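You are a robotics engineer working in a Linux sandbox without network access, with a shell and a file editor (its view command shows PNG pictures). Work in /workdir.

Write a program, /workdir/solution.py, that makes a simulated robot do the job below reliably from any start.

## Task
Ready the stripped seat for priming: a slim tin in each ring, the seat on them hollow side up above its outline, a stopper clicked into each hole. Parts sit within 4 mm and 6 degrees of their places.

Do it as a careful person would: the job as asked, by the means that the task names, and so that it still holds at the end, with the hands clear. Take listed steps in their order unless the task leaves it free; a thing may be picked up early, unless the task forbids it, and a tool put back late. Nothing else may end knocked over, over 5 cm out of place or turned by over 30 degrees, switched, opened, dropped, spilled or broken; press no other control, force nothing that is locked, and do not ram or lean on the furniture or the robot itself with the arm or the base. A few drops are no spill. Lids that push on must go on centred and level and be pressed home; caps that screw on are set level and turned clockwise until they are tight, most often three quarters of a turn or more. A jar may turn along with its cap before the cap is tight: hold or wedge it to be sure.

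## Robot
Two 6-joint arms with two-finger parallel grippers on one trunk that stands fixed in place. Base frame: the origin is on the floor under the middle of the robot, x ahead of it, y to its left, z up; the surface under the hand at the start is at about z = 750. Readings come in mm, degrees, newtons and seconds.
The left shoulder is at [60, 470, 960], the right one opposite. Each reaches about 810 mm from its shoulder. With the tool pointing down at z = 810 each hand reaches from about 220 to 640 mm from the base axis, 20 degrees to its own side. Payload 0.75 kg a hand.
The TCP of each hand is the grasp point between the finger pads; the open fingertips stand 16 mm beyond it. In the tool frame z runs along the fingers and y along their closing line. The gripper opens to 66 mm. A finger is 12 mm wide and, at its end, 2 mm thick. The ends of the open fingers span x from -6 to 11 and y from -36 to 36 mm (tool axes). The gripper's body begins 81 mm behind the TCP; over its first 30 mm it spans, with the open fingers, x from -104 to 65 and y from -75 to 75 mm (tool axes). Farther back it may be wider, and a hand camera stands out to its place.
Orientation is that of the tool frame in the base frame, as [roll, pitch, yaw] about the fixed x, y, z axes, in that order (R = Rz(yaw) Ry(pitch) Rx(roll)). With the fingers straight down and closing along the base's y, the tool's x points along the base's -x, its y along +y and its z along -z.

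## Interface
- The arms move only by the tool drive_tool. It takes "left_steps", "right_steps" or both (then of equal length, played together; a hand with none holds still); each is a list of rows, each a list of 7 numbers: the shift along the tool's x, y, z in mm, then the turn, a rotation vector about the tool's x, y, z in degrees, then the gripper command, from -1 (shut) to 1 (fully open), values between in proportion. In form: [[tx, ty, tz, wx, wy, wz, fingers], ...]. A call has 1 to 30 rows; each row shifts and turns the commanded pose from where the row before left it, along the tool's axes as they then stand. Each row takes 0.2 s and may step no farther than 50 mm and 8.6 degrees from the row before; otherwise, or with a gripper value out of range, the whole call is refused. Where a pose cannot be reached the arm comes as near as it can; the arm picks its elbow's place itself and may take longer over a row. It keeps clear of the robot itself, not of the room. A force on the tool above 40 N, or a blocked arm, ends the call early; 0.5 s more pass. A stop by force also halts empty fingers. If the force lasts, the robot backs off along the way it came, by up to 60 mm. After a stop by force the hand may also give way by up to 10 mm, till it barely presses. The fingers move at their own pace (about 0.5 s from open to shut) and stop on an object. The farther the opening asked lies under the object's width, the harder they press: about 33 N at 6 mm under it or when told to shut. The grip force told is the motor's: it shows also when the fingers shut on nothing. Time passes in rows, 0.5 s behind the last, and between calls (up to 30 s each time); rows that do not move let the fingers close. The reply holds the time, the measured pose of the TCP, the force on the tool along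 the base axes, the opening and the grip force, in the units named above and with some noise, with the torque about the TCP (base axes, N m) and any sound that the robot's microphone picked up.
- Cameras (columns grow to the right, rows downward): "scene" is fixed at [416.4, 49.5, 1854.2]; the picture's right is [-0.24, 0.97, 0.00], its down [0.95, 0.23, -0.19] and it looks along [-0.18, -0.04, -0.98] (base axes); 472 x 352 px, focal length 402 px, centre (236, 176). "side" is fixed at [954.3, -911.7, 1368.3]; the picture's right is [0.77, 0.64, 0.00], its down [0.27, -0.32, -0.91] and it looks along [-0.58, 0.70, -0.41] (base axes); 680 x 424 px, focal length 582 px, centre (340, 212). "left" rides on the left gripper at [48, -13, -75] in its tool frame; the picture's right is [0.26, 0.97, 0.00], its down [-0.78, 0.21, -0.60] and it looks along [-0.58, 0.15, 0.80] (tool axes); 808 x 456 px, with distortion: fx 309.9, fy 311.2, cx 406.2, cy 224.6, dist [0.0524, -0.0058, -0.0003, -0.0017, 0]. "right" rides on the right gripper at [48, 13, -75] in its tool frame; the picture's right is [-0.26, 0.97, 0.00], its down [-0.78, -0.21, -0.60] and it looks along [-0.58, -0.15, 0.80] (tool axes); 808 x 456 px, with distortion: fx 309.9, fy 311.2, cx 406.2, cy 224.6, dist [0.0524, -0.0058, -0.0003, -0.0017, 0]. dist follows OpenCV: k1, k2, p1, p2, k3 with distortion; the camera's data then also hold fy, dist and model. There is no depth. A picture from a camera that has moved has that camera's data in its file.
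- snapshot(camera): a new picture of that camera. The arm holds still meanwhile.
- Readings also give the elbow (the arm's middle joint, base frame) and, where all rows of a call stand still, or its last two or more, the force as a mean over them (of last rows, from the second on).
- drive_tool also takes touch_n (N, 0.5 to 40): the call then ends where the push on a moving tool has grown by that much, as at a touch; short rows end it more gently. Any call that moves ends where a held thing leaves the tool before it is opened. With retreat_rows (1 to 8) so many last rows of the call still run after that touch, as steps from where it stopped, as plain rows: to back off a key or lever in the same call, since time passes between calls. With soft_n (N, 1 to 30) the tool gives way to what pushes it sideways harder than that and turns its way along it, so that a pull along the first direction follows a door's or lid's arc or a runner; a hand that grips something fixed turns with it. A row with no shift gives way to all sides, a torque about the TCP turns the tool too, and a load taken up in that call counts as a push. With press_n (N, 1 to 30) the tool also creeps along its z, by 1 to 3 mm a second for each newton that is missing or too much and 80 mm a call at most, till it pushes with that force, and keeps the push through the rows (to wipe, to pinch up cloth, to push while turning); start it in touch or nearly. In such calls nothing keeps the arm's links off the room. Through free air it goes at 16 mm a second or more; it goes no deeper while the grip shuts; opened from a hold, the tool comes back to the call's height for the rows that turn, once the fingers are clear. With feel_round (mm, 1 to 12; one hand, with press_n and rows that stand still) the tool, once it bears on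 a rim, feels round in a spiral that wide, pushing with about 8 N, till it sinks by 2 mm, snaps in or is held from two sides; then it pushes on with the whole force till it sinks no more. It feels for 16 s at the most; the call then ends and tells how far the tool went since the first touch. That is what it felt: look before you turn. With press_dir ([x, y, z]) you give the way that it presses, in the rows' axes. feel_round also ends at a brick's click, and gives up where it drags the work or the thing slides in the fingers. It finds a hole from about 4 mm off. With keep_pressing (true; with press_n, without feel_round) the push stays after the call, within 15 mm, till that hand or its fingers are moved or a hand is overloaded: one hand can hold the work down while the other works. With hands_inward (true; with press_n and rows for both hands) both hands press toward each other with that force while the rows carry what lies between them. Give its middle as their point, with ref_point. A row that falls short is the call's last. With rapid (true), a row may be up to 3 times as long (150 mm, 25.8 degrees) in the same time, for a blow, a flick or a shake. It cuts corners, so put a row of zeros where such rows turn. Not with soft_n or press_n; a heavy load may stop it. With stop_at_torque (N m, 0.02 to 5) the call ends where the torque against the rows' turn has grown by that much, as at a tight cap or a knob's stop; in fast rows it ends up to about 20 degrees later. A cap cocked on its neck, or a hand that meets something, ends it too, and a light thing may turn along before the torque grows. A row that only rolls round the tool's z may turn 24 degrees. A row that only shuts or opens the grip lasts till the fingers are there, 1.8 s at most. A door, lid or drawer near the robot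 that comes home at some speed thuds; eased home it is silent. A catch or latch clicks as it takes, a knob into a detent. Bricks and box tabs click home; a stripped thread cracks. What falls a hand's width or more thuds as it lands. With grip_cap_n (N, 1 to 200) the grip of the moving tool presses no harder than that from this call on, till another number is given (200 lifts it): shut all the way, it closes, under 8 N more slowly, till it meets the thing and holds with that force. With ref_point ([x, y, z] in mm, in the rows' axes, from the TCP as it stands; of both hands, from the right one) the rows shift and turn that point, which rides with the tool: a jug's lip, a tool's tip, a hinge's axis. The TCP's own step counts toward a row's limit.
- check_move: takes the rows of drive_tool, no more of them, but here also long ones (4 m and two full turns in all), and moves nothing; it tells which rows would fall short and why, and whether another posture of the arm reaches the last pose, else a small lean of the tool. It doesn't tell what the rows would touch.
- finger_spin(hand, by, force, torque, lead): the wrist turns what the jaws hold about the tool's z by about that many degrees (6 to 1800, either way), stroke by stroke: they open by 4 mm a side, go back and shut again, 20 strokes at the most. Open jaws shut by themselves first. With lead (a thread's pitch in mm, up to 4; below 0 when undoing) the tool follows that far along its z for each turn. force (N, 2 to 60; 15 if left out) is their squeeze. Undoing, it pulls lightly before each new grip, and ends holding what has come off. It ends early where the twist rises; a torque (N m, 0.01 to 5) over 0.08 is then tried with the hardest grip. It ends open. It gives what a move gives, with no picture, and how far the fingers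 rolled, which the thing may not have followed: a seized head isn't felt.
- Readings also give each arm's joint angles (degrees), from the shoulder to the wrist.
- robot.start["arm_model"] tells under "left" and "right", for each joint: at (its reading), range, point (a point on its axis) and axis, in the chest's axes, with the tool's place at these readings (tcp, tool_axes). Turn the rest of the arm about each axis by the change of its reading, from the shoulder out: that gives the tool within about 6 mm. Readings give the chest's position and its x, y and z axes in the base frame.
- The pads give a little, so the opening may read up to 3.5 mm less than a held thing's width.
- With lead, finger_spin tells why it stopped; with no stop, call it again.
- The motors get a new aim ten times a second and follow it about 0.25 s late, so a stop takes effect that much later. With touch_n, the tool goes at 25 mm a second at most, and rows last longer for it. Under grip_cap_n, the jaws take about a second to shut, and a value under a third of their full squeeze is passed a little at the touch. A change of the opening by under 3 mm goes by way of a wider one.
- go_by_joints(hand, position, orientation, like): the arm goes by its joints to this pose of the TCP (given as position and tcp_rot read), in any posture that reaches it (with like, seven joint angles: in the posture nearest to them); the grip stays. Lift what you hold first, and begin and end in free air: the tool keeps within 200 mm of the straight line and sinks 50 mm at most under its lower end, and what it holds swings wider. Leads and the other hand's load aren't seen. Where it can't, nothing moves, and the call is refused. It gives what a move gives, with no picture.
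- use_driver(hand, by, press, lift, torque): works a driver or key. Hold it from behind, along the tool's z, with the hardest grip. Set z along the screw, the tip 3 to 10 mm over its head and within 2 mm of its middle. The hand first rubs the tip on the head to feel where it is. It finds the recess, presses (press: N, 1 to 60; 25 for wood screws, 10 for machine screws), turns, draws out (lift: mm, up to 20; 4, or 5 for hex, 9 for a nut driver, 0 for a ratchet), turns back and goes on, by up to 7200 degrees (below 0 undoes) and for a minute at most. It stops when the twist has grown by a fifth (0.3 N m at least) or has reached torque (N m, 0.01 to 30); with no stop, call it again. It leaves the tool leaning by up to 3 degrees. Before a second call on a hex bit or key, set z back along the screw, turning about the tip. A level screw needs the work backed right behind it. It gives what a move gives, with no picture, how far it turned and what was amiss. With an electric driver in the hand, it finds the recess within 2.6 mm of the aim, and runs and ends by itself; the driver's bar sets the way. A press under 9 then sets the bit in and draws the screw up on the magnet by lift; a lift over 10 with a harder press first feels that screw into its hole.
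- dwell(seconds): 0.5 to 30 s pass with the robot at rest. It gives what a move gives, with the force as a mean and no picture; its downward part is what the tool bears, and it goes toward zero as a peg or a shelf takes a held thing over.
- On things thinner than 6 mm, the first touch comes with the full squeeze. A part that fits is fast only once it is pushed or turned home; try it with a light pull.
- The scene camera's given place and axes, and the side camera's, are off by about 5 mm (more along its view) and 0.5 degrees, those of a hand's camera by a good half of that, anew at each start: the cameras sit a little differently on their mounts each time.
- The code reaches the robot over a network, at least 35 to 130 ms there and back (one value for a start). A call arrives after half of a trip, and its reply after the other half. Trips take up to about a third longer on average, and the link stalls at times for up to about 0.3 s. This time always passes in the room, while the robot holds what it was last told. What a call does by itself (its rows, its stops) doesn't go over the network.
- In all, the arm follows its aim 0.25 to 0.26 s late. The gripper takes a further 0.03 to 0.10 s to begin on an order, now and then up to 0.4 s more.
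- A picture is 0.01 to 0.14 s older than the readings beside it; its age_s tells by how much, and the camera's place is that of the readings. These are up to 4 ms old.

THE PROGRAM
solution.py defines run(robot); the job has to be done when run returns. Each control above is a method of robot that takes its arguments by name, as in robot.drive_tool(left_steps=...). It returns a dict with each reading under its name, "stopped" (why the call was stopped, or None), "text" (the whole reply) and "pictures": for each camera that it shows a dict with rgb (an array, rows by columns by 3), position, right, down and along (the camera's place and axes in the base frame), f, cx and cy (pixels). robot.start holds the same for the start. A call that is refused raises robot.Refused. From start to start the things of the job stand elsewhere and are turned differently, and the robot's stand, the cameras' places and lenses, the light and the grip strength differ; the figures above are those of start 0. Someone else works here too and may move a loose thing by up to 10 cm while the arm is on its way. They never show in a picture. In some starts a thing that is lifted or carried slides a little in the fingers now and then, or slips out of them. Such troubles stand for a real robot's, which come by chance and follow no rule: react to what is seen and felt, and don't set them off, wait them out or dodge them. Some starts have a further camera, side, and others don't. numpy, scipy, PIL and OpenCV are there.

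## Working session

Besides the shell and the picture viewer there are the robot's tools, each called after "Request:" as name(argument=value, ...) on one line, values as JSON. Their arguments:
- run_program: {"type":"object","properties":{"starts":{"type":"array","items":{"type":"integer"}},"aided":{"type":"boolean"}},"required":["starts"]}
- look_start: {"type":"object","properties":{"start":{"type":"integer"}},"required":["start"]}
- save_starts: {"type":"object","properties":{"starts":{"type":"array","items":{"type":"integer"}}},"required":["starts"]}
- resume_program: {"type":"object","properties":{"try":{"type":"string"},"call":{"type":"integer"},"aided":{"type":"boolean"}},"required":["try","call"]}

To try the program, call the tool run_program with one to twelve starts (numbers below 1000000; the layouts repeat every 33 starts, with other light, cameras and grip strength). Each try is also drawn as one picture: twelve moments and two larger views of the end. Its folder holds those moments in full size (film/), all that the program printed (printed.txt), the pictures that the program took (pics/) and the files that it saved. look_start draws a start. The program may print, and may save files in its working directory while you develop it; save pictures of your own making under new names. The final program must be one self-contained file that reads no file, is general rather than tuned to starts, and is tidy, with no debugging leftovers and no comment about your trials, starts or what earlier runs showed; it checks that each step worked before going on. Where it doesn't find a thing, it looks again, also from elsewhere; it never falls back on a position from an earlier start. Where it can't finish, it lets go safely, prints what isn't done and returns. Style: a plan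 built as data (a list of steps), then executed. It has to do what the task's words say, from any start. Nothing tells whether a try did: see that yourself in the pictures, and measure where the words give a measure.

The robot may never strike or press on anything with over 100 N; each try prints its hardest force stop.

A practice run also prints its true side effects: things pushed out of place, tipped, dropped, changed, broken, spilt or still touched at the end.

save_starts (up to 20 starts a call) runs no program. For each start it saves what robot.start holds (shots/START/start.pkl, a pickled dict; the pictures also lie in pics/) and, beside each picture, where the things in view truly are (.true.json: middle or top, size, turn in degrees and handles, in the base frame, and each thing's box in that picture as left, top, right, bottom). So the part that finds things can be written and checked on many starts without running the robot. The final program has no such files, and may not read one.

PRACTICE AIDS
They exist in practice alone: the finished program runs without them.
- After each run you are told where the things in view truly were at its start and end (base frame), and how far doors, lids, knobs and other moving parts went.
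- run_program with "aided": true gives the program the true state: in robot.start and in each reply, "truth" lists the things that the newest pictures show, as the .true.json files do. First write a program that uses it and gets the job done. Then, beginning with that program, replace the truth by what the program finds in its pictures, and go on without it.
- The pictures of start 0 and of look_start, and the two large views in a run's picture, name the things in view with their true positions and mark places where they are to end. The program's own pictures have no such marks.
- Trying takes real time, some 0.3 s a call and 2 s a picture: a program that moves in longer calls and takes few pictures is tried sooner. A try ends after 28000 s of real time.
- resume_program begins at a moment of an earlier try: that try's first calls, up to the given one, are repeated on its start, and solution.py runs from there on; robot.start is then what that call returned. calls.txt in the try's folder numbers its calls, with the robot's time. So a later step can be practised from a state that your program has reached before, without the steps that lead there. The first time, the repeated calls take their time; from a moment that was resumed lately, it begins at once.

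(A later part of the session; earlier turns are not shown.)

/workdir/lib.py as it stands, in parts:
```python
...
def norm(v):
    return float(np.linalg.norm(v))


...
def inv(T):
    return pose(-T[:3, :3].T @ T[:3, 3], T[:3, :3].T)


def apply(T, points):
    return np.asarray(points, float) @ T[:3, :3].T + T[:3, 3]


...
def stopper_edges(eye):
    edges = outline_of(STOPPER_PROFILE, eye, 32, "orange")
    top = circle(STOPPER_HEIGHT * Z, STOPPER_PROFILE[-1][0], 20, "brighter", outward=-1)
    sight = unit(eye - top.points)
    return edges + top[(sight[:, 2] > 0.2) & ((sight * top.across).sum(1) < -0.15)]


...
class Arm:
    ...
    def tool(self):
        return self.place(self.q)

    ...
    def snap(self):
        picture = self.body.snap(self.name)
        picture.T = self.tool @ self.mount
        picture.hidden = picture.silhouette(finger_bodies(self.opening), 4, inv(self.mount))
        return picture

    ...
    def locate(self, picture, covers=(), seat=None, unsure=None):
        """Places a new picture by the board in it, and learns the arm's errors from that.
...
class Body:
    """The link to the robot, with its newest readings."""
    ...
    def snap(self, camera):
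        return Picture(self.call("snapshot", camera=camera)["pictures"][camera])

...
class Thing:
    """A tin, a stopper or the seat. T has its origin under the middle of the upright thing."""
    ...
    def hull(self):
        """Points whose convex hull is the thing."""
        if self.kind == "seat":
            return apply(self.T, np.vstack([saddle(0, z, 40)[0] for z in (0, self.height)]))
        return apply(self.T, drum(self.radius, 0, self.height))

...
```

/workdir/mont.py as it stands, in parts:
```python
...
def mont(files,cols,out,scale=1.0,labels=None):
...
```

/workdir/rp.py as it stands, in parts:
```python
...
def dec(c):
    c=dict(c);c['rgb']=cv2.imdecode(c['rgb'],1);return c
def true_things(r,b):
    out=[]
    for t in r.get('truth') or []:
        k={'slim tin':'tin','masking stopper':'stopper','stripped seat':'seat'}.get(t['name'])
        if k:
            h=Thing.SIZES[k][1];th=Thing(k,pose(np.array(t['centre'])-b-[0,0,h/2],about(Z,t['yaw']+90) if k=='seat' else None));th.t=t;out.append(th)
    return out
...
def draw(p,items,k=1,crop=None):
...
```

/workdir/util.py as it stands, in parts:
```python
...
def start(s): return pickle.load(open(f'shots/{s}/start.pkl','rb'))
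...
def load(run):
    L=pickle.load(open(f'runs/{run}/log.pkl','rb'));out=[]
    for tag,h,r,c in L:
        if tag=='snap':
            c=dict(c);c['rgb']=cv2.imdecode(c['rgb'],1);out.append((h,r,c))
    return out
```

View /workdir/runs/017_start0/film.png

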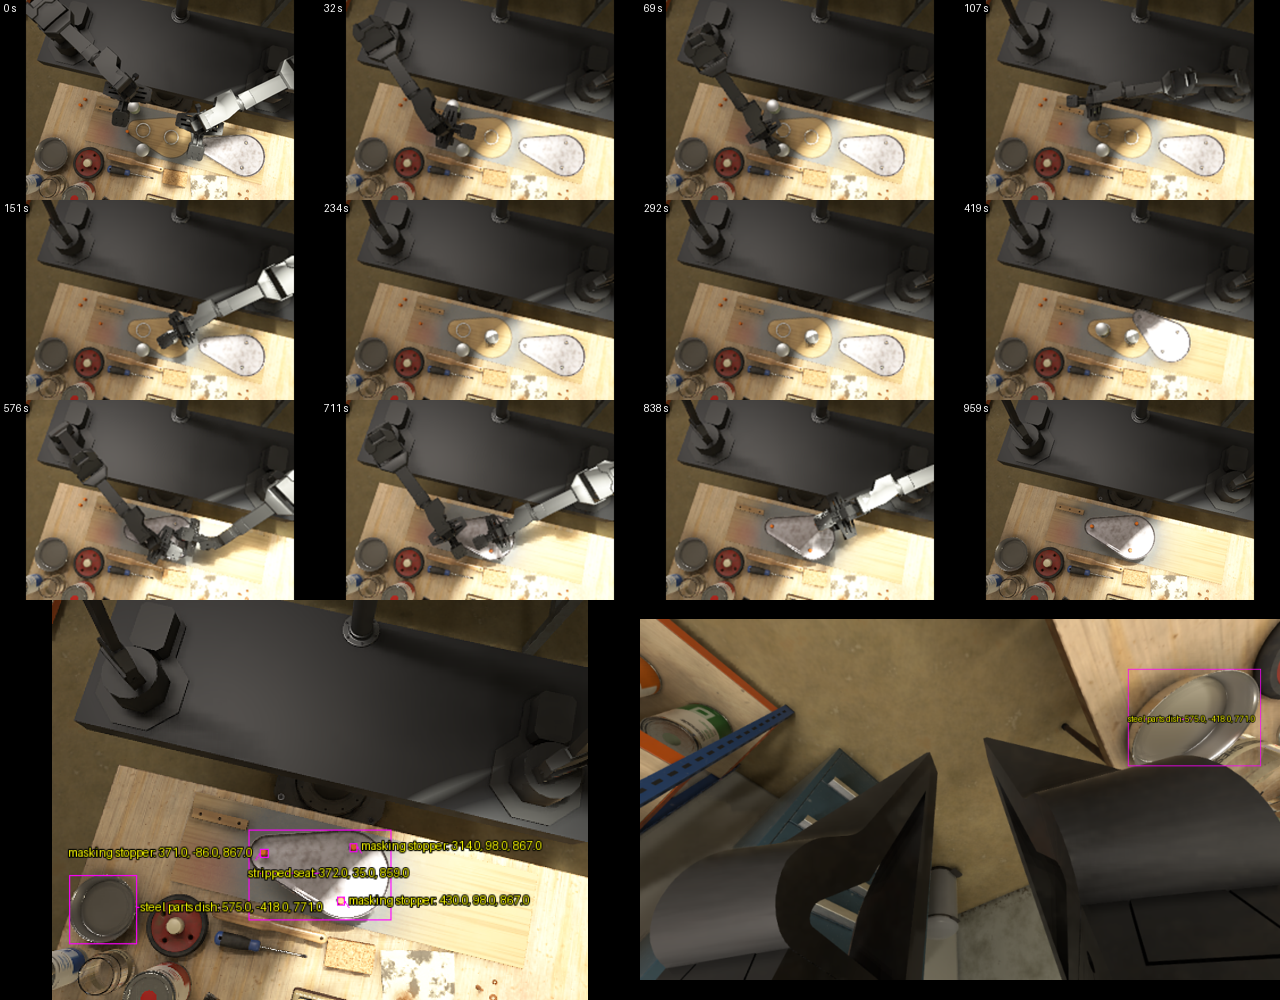

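```bash
cd /workdir && cat runs/017_start27/notes.txt | cut -c1-200 | grep -v "^\[[0-9]*\]    " | sed 's/(array(/(/; s/, array(/ /' | head -120; ls -la runs/017_start27 runs/017_start0 | head -40
```

```text
[0] == the board is found clock 0.00
[18] == the parts are found clock 35.50
[26] == no stopper is in the way clock 46.10
[28] inspect right stopper [ -60.4 -211.6   17.2] tilt 1  | err [-0.4 -0.6  4.2] tilt 0
[37] check_hold right [ 3.8  0.3 11.4] axis [  9.1  -0.5 -99.6] w 11.90 stopper [ -62.8 -212.6   53. ] tilt 5  | err [-1.8 -1.6  3. ] tilt 1
[39] check_hold right [ 4.4  0.4 10.1] axis [  9.4  -0.9 -99.6] w 11.90 stopper [  13.9 -363.3   48.7] tilt 0  | err [-2.1  0.7  4.7] tilt 6
[62] inspect right stopper [  12.6 -364.8   18.6] tilt 1  | err [-0.4  1.2  5.6] tilt 0
[62] == no stopper is in the way clock 88.10
[64] inspect right stopper [ -83.2 -138.5   18.1] tilt 1  | err [-0.2 -1.5  5.1] tilt 0
[74] check_hold right [ 3.2  0.1 13.3] axis [  3.4  -0.  -99.9] w 11.50 stopper [ -83.7 -138.9   55.9] tilt 3  | err [-1.7 -1.9  2.9] tilt 2
[76] check_hold right [ 3.2  0.2 13.4] axis [  3.4  -0.2 -99.9] w 11.50 stopper [  74.  -362.6   47.5] tilt 1  | err [-1.   1.4  2.5] tilt 3
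[83] inspect right stopper [  75.7 -364.3   18.4] tilt 1  | err [-0.3  1.7  5.4] tilt 0
[83] == a tin stands in each ring clock 109.30
[85] inspect right tin [ -1.7 -92.7  42.1] tilt 1  | err [ 1.3  1.3 -3.9] tilt 0
[96] check_hold right [ 6.9 -0.1 23. ] axis [-22.3  -0.4 -97.5] w 55.10 tin [ -2.4 -95.3  82.2] tilt 0  | err [ 0.6  0.7 -1.8] tilt 0
[98] check_hold right [ 7.2  0.  22.9] axis [-22.7  -0.4 -97.4] w 55.10 tin [ -2.1 -28.2  78. ] tilt 1  | err [-0.1  0.8 -2. ] tilt 1
[108] inspect right tin [  0.2 -26.2  41.6] tilt 1  | err [ 1.2  1.8 -4.4] tilt 0
[108] == a tin stands in each ring clock 135.90
[110] inspect right tin [  25.9 -493.5   30.8] tilt 1  | err [ 3.9  1.5 -6.2] tilt 0
[119] PRINT Not yet so that a tin stands in each ring: the tin is not well held.
[121] == the parts are found clock 153.70
[131] inspect right tin [  0.2 -26.   41.7] tilt 1  | err [ 1.2  2.  -4.3] tilt 0
[131] == a tin stands in each ring clock 174.00
[133] inspect right tin [ -41.9 -488.8   30.5] tilt 1  | err [ 3.1  1.2 -6.5] tilt 0
[142] check_hold right [ 2.6 -0.2 23.9] axis [  -0.4   -0.3 -100. ] w 54.20 tin [ -44.4 -489.3   70.5] tilt 0  | err [ 2.6  0.7 -4.5] tilt 0
[144] check_hold right [ 2.8 -0.3 23.9] axis [  -1.    -0.3 -100. ] w 54.20 tin [   1.6 -165.9   82.8] tilt 1  | err [ 0.6  0.1 -2.2] tilt 1
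[156] inspect right tin [   1.8 -161.8   41.8] tilt 0  | err [ 0.8  1.2 -4.2] tilt 0
[156] == the seat lies within reach of both hands clock 204.30
[159] look_at_seat left seat [  0.  258.1   7.9] tilt 0 yaw 0.0 | err [ 0.   0.1 -0.1] tilt 0 yaw 0.0 ([ 42, 190]) [91., 80.]))
[162] look_at_seat left seat [ -0.9 258.9   7.9] tilt 0 yaw -0.1 | err [-0.9  0.9 -0.1] tilt 0 yaw 0.0 ([ 79, 127]) [100.,  77.]))
[174] == the seat lies within reach of both hands clock 245.00
[176] look_at_seat left seat [-45.7  97.1   8. ] tilt 0 yaw -23.3 | err [ 0.3  0.1 -0. ] tilt 0 yaw -23.0 ([ 39, 180]) [100.,  77.]))
[176] == the seat lies on the tins clock 247.20
[179] look_at_seat right seat [-45.9  97.1   7.9] tilt 0 yaw -23.3 | err [ 0.1  0.1 -0.1] tilt 0 yaw -23.0 ([ 29, 189]) [100.,  80.]))
[182] look_at_seat left seat [-46.5  97.3   7.9] tilt 0 yaw -23.0 | err [-0.5  0.3 -0.1] tilt 0 yaw -23.0 ([ 53, 150]) [100.,  66.]))
[182] measure_seat seat [-46.2  97.2   7.9] tilt 0 yaw -23.2 | err [-0.2  0.2 -0.1] tilt 0 yaw -23.0
[187] look_at_seat left seat [-45.6  97.9   8. ] tilt 0 yaw -23.2 | err [ 0.4  0.9 -0. ] tilt 0 yaw -23.0 ([ 0, 30]) [ 0., 97.]))
[193] look_at_seat right seat [-45.5  96.6   7.9] tilt 0 yaw -23.5 | err [ 0.5 -0.4 -0.1] tilt 0 yaw -23.0 ([ 24, 103]) [100.,  97.]))
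[203] lifted left [ 1.3  0.6 -0.7  2.   0.2 -0.6] 0.38 3.50
[203] PRINT Not yet so that the seat lies on the tins: the seat does not come up level.
[206] == the parts are found clock 315.40
[221] inspect right tin [  0.  -26.3  41.7] tilt 1  | err [ 1.   1.7 -4.3] tilt 0
[221] == a tin stands in each ring clock 369.70
[223] inspect right tin [   1.9 -161.8   42. ] tilt 0  | err [ 0.9  1.2 -4. ] tilt 0
[236] check_hold right [ 2.4 -0.2 24.7] axis [   0.4   -0.4 -100. ] w 54.20 tin [   0.4 -162.8   79. ] tilt 0  | err [ 0.4  0.2 -3. ] tilt 0
[238] check_hold right [ 2.2 -0.3 24.9] axis [  -0.1   -0.8 -100. ] w 54.20 tin [   0.4 -163.4   79.1] tilt 1  | err [ 0.4  0.6 -2.9] tilt 0
[246] inspect right tin [   1.7 -162.7   41.6] tilt 1  | err [ 1.7  1.3 -4.4] tilt 0
[246] == the seat lies within reach of both hands clock 396.70
[249] look_at_seat left seat [-46.8  95.7   7.9] tilt 0 yaw -24.1 | err [ 0.2 -0.3 -0.1] tilt 0 yaw -24.0 ([ 41, 186]) [100.,  78.]))
[249] == the seat lies on the tins clock 406.10
[252] look_at_seat right seat [-47.   95.7   7.9] tilt 0 yaw -24.2 | err [-0.  -0.3 -0.1] tilt 0 yaw -24.0 ([ 32, 195]) [100.,  82.]))
[255] look_at_seat left seat [-47.7  95.6   7.9] tilt 0 yaw -23.7 | err [-0.7 -0.4 -0.1] tilt 0 yaw -24.0 ([ 57, 149]) [100.,  65.]))
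[255] measure_seat seat [-47.4  95.7   7.9] tilt 0 yaw -24.0 | err [-0.4 -0.3 -0.1] tilt 0 yaw -24.0
[260] look_at_seat left seat [-47.   96.4   8. ] tilt 0 yaw -24.0 | err [-0.   0.4 -0. ] tilt 0 yaw -24.0 ([ 0, 31]) [ 0., 94.]))
[271] look_at_seat right seat [-46.3  95.1   7.9] tilt 0 yaw -24.3 | err [ 0.7 -0.9 -0.1] tilt 0 yaw -24.0 ([25, 99]) [ 96., 100.]))
[277] lifted left [ 2.5 -0.2 -0.5  1.5  0.  -0.6] 0.40 3.40
[277] PRINT Not yet so that the seat lies on the tins: the seat does not come up level.
[280] == the parts are found clock 472.60
[292] == a tin stands in each ring clock 496.10
[294] inspect left tin [ -0.1 -28.7  42.5] tilt 0  | err [ 0.9 -0.7 -3.5] tilt 0
[304] check_hold left [ 7.4 -0.1 23.6] axis [-16.6   1.4 -98.6] w 54.90 tin [ -3.  -25.1  73.7] tilt 1  | err [ 0.  -1.1 -2.3] tilt 2
[306] check_hold left [ 7.3  0.  23.6] axis [-16.5   1.1 -98.6] w 54.90 tin [  0.8 -25.5  82.1] tilt 0  | err [ 0.8 -0.5 -1.9] tilt 0
[318] inspect left tin [  0.8 -28.4  42.7] tilt 0  | err [ 0.8 -0.4 -3.3] tilt 0
[318] == a tin stands in each ring clock 535.50
[321] inspect right tin [   1.4 -162.9   42.3] tilt 1  | err [ 1.4  1.1 -3.7] tilt 0
[330] check_hold right [ 2.5 -0.3 24.7] axis [   1.6   -0.2 -100. ] w 54.50 tin [  -1.7 -164.9   74.4] tilt 1  | err [ 0.3  1.1 -3.6] tilt 0
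[332] check_hold right [ 2.4 -0.3 24.7] axis [   1.1   -0.7 -100. ] w 54.50 tin [  -1.4 -164.8   76.1] tilt 1  | err [ 0.6  0.2 -2.9] tilt 0
[340] inspect right tin [   0.9 -162.1   42. ] tilt 0  | err [ 0.9  0.9 -4. ] tilt 0
[340] == the seat lies within reach of both hands clock 567.00
[343] look_at_seat left seat [-48.2  96.3   8. ] tilt 0 yaw -24.6 | err [-0.2  0.3  0. ] tilt 0 yaw -25.0 ([ 62, 186]) [100.,  79.]))
[343] == the seat lies on the tins clock 576.30
[346] look_at_seat right seat [-48.6  96.1   7.9] tilt 0 yaw -24.5 | err [-0.6  0.1 -0.1] tilt 0 yaw -25.0 ([ 32, 192]) [100.,  81.]))
[349] look_at_seat left seat [-49.1  96.4   7.9] tilt 0 yaw -24.2 | err [-1.1  0.4 -0.1] tilt 0 yaw -25.0 ([ 61, 155]) [100.,  69.]))
[349] measure_seat seat [-48.8  96.3   7.9] tilt 0 yaw -24.4 | err [-0.8  0.3 -0.1] tilt 0 yaw -25.0
[354] look_at_seat left seat [-48.6  96.5   8. ] tilt 0 yaw -24.5 | err [-0.6  0.5 -0. ] tilt 0 yaw -25.0 ([ 0, 31]) [ 0., 94.]))
[363] look_at_seat right seat [-47.8  95.8   8. ] tilt 0 yaw -24.7 | err [ 0.2 -0.2 -0. ] tilt 0 yaw -25.0 ([ 25, 102]) [96., 98.]))
[369] lifted left [ 2.  -0.3  0.1  1.3  0.2 -0.5] 0.42 3.60
[370] lifted right [ 1.4 -1.4  1.4  0.1 -0.7 -0.9] 0.80 3.20
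[381] look_at_seat right seat [ -0.4 -85.8  99.9] tilt 0 yaw -0.6 | err [-0.4 -0.8 -0.1] tilt 0 yaw -1.0 ([  1, 174]) [100.,  83.]))
[384] look_at_seat left seat [  0.1 -84.9  99.9] tilt 0 yaw -0.4 | err [ 0.1  0.1 -0.1] tilt 0 yaw -1.0 ([ 22, 112]) [88., 55.]))
[384] measure_seat seat [ -0.2 -85.4  99.9] tilt 0 yaw -0.5 | err [-0.2 -0.4 -0.1] tilt 0 yaw -1.0
[384] == a stopper is clicked into the far rear hole clock 666.10
[387] inspect right stopper [  75.7 -364.5   17.6] tilt 2  | err [-0.3  1.5  4.6] tilt 0
[396] check_hold right [8.3 0.3 7.9] axis [-59.1  -0.3 -80.7] w 12.00 stopper [  70.1 -369.    52.5] tilt 10  | err [-2.9 -3.   0.5] tilt 1
[398] look_at_seat right seat [  0.  -84.3  99.9] tilt 0 yaw -0.2 | err [ 0.   0.7 -0.1] tilt 0 yaw -1.0 ([ 0, 88]) [ 0., 75.]))
[403] PRINT Not yet so that a stopper is clicked into the far rear hole: the seat is not where it was.
[406] let_go/release/open_to/open_to STOP None HEARD thud, thud
[407] let_go/release STOP None HEARD thud, thud
[409] == the parts are found clock 724.80
[422] == the seat lies above its outline clock 751.90
[425] look_at_seat right seat [ -0.3 -85.6  99.9] tilt 0 yaw -0.5 | err [-0.3 -0.6 -0.1] tilt 0 yaw -1.0 ([  2, 175]) [100.,  81.]))
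[428] look_at_seat left seat [  0.2 -85.  100. ] tilt 0 yaw -0.3 | err [ 0.2 -0.  -0. ] tilt 0 yaw -1.0 ([ 22, 101]) [88., 49.]))
[428] measure_seat seat [ -0.  -85.3 100. ] tilt 0 yaw -0.4 | err [-0.  -0.3 -0. ] tilt 0 yaw -1.0
[428] == a stopper is clicked into the far rear hole clock 774.40
[431] inspect right stopper [  12.6 -365.6   18. ] tilt 1  | err [-0.4  0.4  5. ] tilt 0
[445] check_hold right [ 6.1  0.4 11.5] axis [-54.6  -0.5 -83.8] w 12.00 stopper [   8.9 -366.6   53.5] tilt 8  | err [-2.1 -1.6  0.5] tilt 2
[447] look_at_seat right seat [  0.  -84.3  99.9] tilt 0 yaw -0.2 | err [ 0.   0.7 -0.1] tilt 0 yaw -1.0 ([ 0, 91]) [ 0., 76.]))
[452] PRINT Not yet so that a stopper is clicked into the far rear hole: the seat is not where it was.
[455] let_go/release/open_to/open_to STOP None HEARD thud
[456] let_go/release STOP None HEARD thud
[458] == the parts are found clock 836.50
[471] == the seat lies above its outline clock 861.80
[474] look_at_seat right seat [ -0.3 -85.5  99.9] tilt 0 yaw -0.5 | err [-0.3 -0.5 -0.1] tilt 0 yaw -1.0 ([  2, 175]) [100.,  85.]))
[477] look_at_seat left seat [  0.4 -84.6  99.9] tilt 0 yaw -0.5 | err [ 0.4  0.4 -0.1] tilt 0 yaw -1.0 ([ 21, 119]) [84., 56.]))
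[477] measure_seat seat [  0.  -85.   99.9] tilt 0 yaw -0.5 | err [ 0.  -0.  -0.1] tilt 0 yaw -1.0
[477] == a stopper is clicked into the far rear hole clock 886.60
[480] inspect right stopper [-103.  -201.7   17.5] tilt 1  | err [-0.  -0.7  4.5] tilt 0
[490] check_hold right [ 4.5  0.1 11.6] axis [-56.7  -0.2 -82.4] w 11.70 stopper [-103.5 -201.3   53.8] tilt 6  | err [ 0.5 -1.3  0.8] tilt 1
[492] look_at_seat right seat [  0.4 -84.2  99.9] tilt 0 yaw -0.3 | err [ 0.4  0.8 -0.1] tilt 0 yaw -1.0 ([ 0, 91]) [ 0., 78.]))
[497] PRINT Not yet so that a stopper is clicked into the far rear hole: the seat is not where it was.
[500] let_go/release/open_to/open_to STOP None HEARD thud
[501] let_go/release STOP None HEARD thud, thud
[503] == the parts are found clock 947.10
[516] == the seat lies above its outline clock 972.10
[519] look_at_seat right seat [ -0.3 -85.1  99.9] tilt 0 yaw -0.5 | err [-0.3 -0.1 -0.1] tilt 0 yaw -1.0 ([  2, 177]) [100.,  82.]))
[522] look_at_seat left seat [  0.1 -84.8  99.9] tilt 0 yaw -0.4 | err [ 0.1  0.2 -0.1] tilt 0 yaw -1.0 ([ 17, 124]) [81., 59.]))
[522] measure_seat seat [ -0.1 -85.   99.9] tilt 0 yaw -0.5 | err [-0.1  0.  -0.1] tilt 0 yaw -1.0
[522] == a stopper is clicked into the far rear hole clock 997.50
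[522] PRINT Not yet so that a stopper is clicked into the far rear hole: no hand can bring a stopper to its hole.
[522] == the parts are found clock 997.50
runs/017_start0:
total 51136
drwxr-xr-x  4 agent agent     4096 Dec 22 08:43 .
drwxr-xr-x 24 agent agent     4096 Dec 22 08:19 ..
-rw-r--r--  1 agent agent    11601 Jan  1  1970 calls.txt
drwxr-xr-x  2 agent agent     4096 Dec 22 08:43 film
-rw-r--r--  1 agent agent  1370370 Jan  1  1970 film.png
-rw-r--r--  1 agent agent 50832787 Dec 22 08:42 log.pkl
-rw-r--r--  1 agent agent    14244 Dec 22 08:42 notes.txt
drwxr-xr-x  2 agent agent    12288 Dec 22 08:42 pics
-rw-r--r--  1 agent agent      240 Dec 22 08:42 printed.txt
-rw-r--r--  1 agent agent    96048 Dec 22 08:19 solution.py

runs/017_start27:
total 75668
drwxr-xr-x  4 agent agent     4096 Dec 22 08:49 .
drwxr-xr-x 24 agent agent     4096 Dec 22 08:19 ..
-rw-r--r--  1 agent agent    13607 Jan  1  1970 calls.txt
drwxr-xr-x  2 agent agent     4096 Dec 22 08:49 film
-rw-r--r--  1 agent agent  1441344 Jan  1  1970 film.png
-rw-r--r--  1 agent agent 75875404 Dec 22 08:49 log.pkl
-rw-r--r--  1 agent agent    18658 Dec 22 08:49 notes.txt
drwxr-xr-x  2 agent agent    12288 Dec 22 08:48 pics
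-rw-r--r--  1 agent agent     1163 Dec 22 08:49 printed.txt
-rw-r--r--  1 agent agent    96048 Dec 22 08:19 solution.py
```

```bash
cd /workdir && cat rp.py util.py mont.py
```

```text
from lib import *
import pickle
from mont import mont
np.set_printoptions(precision=2,suppress=True,linewidth=200)
def dg(d): return np.r_[d[:3],np.degrees(d[3:])]
class Fake:
    def __init__(s,L):
        s.start=dict(L[0][2]);s.start['pictures']={}
        for e in L:
            if e[0]=='snap' and e[1] not in s.start['pictures']: s.start['pictures'][e[1]]=(e[2],dec(e[3]))
        first=s.start['pictures'];s.start['pictures']={}
        for h in('left','right'):
            r,c=first.get(h) or first.get('left') or first['right'];hh=h if h in first else [k for k in first if k in('left','right')][0]
            rd=lambda r,h:pose(r[h+'_position'],Rotation.from_euler('xyz',r[h+'_tcp_rot'],degrees=True).as_matrix())
            T=rd(s.start,h)@inv(rd(r,hh))@Picture(c).T
            s.start['pictures'][h]={**c,'position':T[:3,3],'right':T[:3,0],'down':T[:3,1],'along':T[:3,2]}
    def snapshot(s,camera): return {'pictures':{camera:s.c}}
def dec(c):
    c=dict(c);c['rgb']=cv2.imdecode(c['rgb'],1);return c
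def true_things(r,b):
    out=[]
    for t in r.get('truth') or []:
        k={'slim tin':'tin','masking stopper':'stopper','stripped seat':'seat'}.get(t['name'])
        if k:
            h=Thing.SIZES[k][1];th=Thing(k,pose(np.array(t['centre'])-b-[0,0,h/2],about(Z,t['yaw']+90) if k=='seat' else None));th.t=t;out.append(th)
    return out
def replay(run,skip=lambda r:False):
    L=pickle.load(open(f'runs/{run}/log.pkl','rb'));f=Fake(L);body=Body(f)
    b=np.array([t for t in L[0][2]['truth'] if t['name']=='spraying board'][0]['centre']);out=[];done=set()
    for a in body.arms:a.base=pose(-b)
    for e in L:
        if e[0]!='snap' or e[1] not in('left','right') or skip(e[2]):continue
        a=body.arms[e[1]=='right'];body.readings.update(e[2]);f.c=dec(e[3])
        if a.name not in done: a.find_mount([a.snap()]);done.add(a.name)
        p=a.snap();p.things=true_things(e[2],b);p.ok=a.locate(p,[t.hull() for t in p.things]);p.tag=e[2]['tag'];p.tool=a.tool;p.mount=a.mount;p.r=e[2];p.name=a.name;p.run=run;p.b=b;out.append(p)
    return out
def draw(p,items,k=1,crop=None):
    im=cv2.resize(np.ascontiguousarray(p.rgb[...,::-1]),None,fx=k,fy=k,interpolation=cv2.INTER_CUBIC)
    for pts,col in items:
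        q=apply(inv(p.T),pts);u=(p.pixels(q)[q[:,2]>5]+0.5)*k-0.5
        for v in u:
            if abs(v).max()<1e4:cv2.circle(im,tuple(np.rint(v*4).astype(int)),4 if k>1.5 else 2,col,-1,cv2.LINE_AA,2)
    if crop is not None:
        c,w,h=crop;u=p.project(np.array(c,float))*k;im=cv2.getRectSubPix(im,(w,h),(float(u[0]),float(u[1])))
    return im
def ba(model,params,sd,views,prior,rounds=(3.5,2.5,2,2),hid=None):
    """views: list of [picture, T(object in board)] ; model(params,eye)->(Edges,visible)"""
    from scipy.optimize import least_squares
    p0=np.array(params,float);params=p0.copy();X_=np.zeros((len(views),6));ps=np.sqrt(np.diag(prior))
    for reach in rounds:
        obs=[]
        for (p,T),x in zip(views,X_):
            V=inv(p.T)@nudged(T,x);eye=inv(V)[:3,3];e,vis=model(params,eye);idx=np.flatnonzero(vis&p.shows(apply(V,e.points)))
            s=Scan(p,e[idx],V,None,reach,0.25);w,seen=s.peaks();obs.append((eye,idx[seen],(s.uv+s.normal*w[:,None])[seen],s.normal[seen],len(idx)))
        def res(v,split=False):
            out=[];pr=v[:len(p0)]
            for (p,T),x,(eye,idx,uv,n,_) in zip(views,v[len(p0):].reshape(-1,6),obs):
                out.append(((p.project(apply(nudged(T,x*ps),model(pr,eye)[0].points[idx]))-uv)*n).sum(1))
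            if split:return out
            return np.concatenate(out+[0.5*(pr-p0)/sd,0.3*v[len(p0):]])
        v=np.r_[params,(X_/ps).ravel()]
        for it in range(4):
            r=res(v);J=np.zeros((len(r),len(v)));n=len(p0);cuts=np.cumsum([0]+[len(o[1]) for o in obs])
            for j in range(n):d=0*v;d[j]=1e-3;J[:,j]=(res(v+d)-r)/1e-3
            for j in range(6):
                d=0*v;d[n+j::6]=1e-3;c=(res(v+d)-r)/1e-3
                for i in range(len(views)):J[cuts[i]:cuts[i+1],n+6*i+j]=c[cuts[i]:cuts[i+1]];J[cuts[-1]+n+6*i+j,n+6*i+j]=0.3
            w=np.ones(len(r));w[:cuts[-1]]=1/(1+(r[:cuts[-1]]/0.5)**2);H=J.T@(J*w[:,None]);v=v-np.linalg.solve(H,J.T@(w*r))
        params,X_=v[:n],v[n:].reshape(-1,6)*ps;R=res(v,True)
        print('params',params,'rms',np.median(abs(np.concatenate(R))).round(2),'inl',round(sum((abs(r)<1).sum() for r in R)/sum(o[4] for o in obs),2))
    print('sd    ',np.sqrt(np.diag(np.linalg.inv(H)))[:n]*0.7)
    return params,[nudged(T,x) for (p,T),x in zip(views,X_)]
import numpy as np, cv2, json, glob, pickle
def truth(s):
    T={}
    for f in glob.glob(f'shots/{s}/pics/*.true.json'):
        for t in json.load(open(f))['things']: T[(t['name'],tuple(t['centre']))]=t
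    return list(T.values())
def start(s): return pickle.load(open(f'shots/{s}/start.pkl','rb'))
def proj(c,P):
    R=np.array([c['right'],c['down'],c['along']],float)
    q=(np.asarray(P,float)-np.array(c['position']))@R.T
    x=q[...,0]/q[...,2];y=q[...,1]/q[...,2]
    if 'dist' in c:
        k1,k2,p1,p2,k3=c['dist'];r=x*x+y*y;g=1+k1*r+k2*r*r+k3*r**3
        x,y=x*g+2*p1*x*y+p2*(r+2*x*x),y*g+p1*(r+2*y*y)+2*p2*x*y
    return np.stack([c['f']*x+c['cx'],c.get('fy',c['f'])*y+c['cy']],-1)
def load(run):
    L=pickle.load(open(f'runs/{run}/log.pkl','rb'));out=[]
    for tag,h,r,c in L:
        if tag=='snap':
            c=dict(c);c['rgb']=cv2.imdecode(c['rgb'],1);out.append((h,r,c))
    return out
import cv2,sys,numpy as np
def mont(files,cols,out,scale=1.0,labels=None):
    ims=[]
    for i,f in enumerate(files):
        im=cv2.imread(f) if isinstance(f,str) else f.copy()
        if scale!=1: im=cv2.resize(im,None,fx=scale,fy=scale,interpolation=cv2.INTER_CUBIC if scale>1 else cv2.INTER_AREA)
        l=labels[i] if labels else (f[-28:] if isinstance(f,str) else str(i))
        cv2.putText(im,str(l),(4,14),0,0.45,(0,255,255),1)
        ims.append(im)
    h=max(i.shape[0] for i in ims);w=max(i.shape[1] for i in ims)
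    rows=(len(ims)+cols-1)//cols
    M=np.zeros((rows*h,cols*w,3),np.uint8)
    for i,im in enumerate(ims):
        M[i//cols*h:i//cols*h+im.shape[0],i%cols*w:i%cols*w+im.shape[1]]=im
    cv2.imwrite(out,M)
if __name__=='__main__':
    mont(sys.argv[4:],int(sys.argv[2]),sys.argv[1],float(sys.argv[3]))
```

```bash
cd /workdir && df -h . | tail -1
cat > lg.py <<'E'
from lib import *
import pickle,glob,json
from mont import mont
from rp import dg,dec,true_things,draw,ba
np.set_printoptions(precision=2,suppress=True,linewidth=200)
class FR:
    def __init__(s,run,L):
        s.start=dict(L[0][2]);s.start['pictures']={}
        for f in glob.glob(f'runs/{run}/pics/000_*.png'):
            c=json.load(open(f[:-4]+'.json'));c['rgb']=cv2.imread(f)[...,::-1].copy();s.start['pictures'][f.split('000_')[-1][:-4]]=c
    def snapshot(s,camera): return {'pictures':{camera:s.c}}
def snaps(run,want=lambda r:True,cams=('left','right'),locate=False):
    """yields pictures; p.arm is restored to the state just before the snapshot (shared object!)"""
    L=pickle.load(open(f'runs/{run}/log.pkl','rb'));f=FR(run,L);body=Body(f)
    tr=L[0][2].get('truth');b=np.array([t for t in tr if t['name']=='spraying board'][0]['centre']) if tr else np.zeros(3)
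    for e in L:
        if e[0]!='snap' or e[1] not in cams or 'arms' not in e[2] or not want(e[2]):continue
        r=e[2];body.readings.update(r);f.c=dec(e[3])
        for a,st in zip(body.arms,r['arms']):
            for k,v in st.items():setattr(a,k,copy.deepcopy(v))
            a.held=st['held'] and Thing(*st['held'])
        if e[1] in('left','right'):
            a=body.arms[e[1]=='right'];p=a.snap();p.arm=a
        else:p=body.snap(e[1]);p.T=r['scene'];a=None
        p.things=[Thing(*t) for t in r['things']];p.true=true_things(r,b);p.tag=r['tag'];p.n=r['n'];p.run=run;p.name=e[1];p.r=r;p.body=body
        if a:
            p.held=a.held
            if locate:p.fit=a.locate(p,[t.hull() for t in p.true])
            p.tool=a.tool;p.mount=a.mount.copy()
        yield p
E
cat > u1.py <<'E'
from lg import *
ims=[]
for run in ('017_start0','017_start27','017_start3'):
    k=0
    for p in snaps(run,lambda r:r['tag'].endswith(('take/look','take/inspect/look','take')),locate=True):
        S=[t for t in p.true if t.kind=='stopper']
        if not S:continue
        t=min(S,key=lambda t:norm(t.middle-p.tool[:3,3]));d=norm(t.middle-p.T[:3,3])
        if d>190 or k>=6:continue
        k+=1;eye=apply(inv(t.T),p.T[:3,3]);s=d/25
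        im=draw(p,[(apply(t.T,stopper_edges(eye).points),(0,255,0))],s,(t.middle,300,330));cv2.putText(im,f'{p.n} d{d:.0f} {p.fit is not None}',(40,14),0,0.45,(255,255,255));ims.append(im)
mont(ims,6,'v/a.png')
E
python u1.py
```

```text
/dev/vda        252G  2.8G   79G   4% /
```

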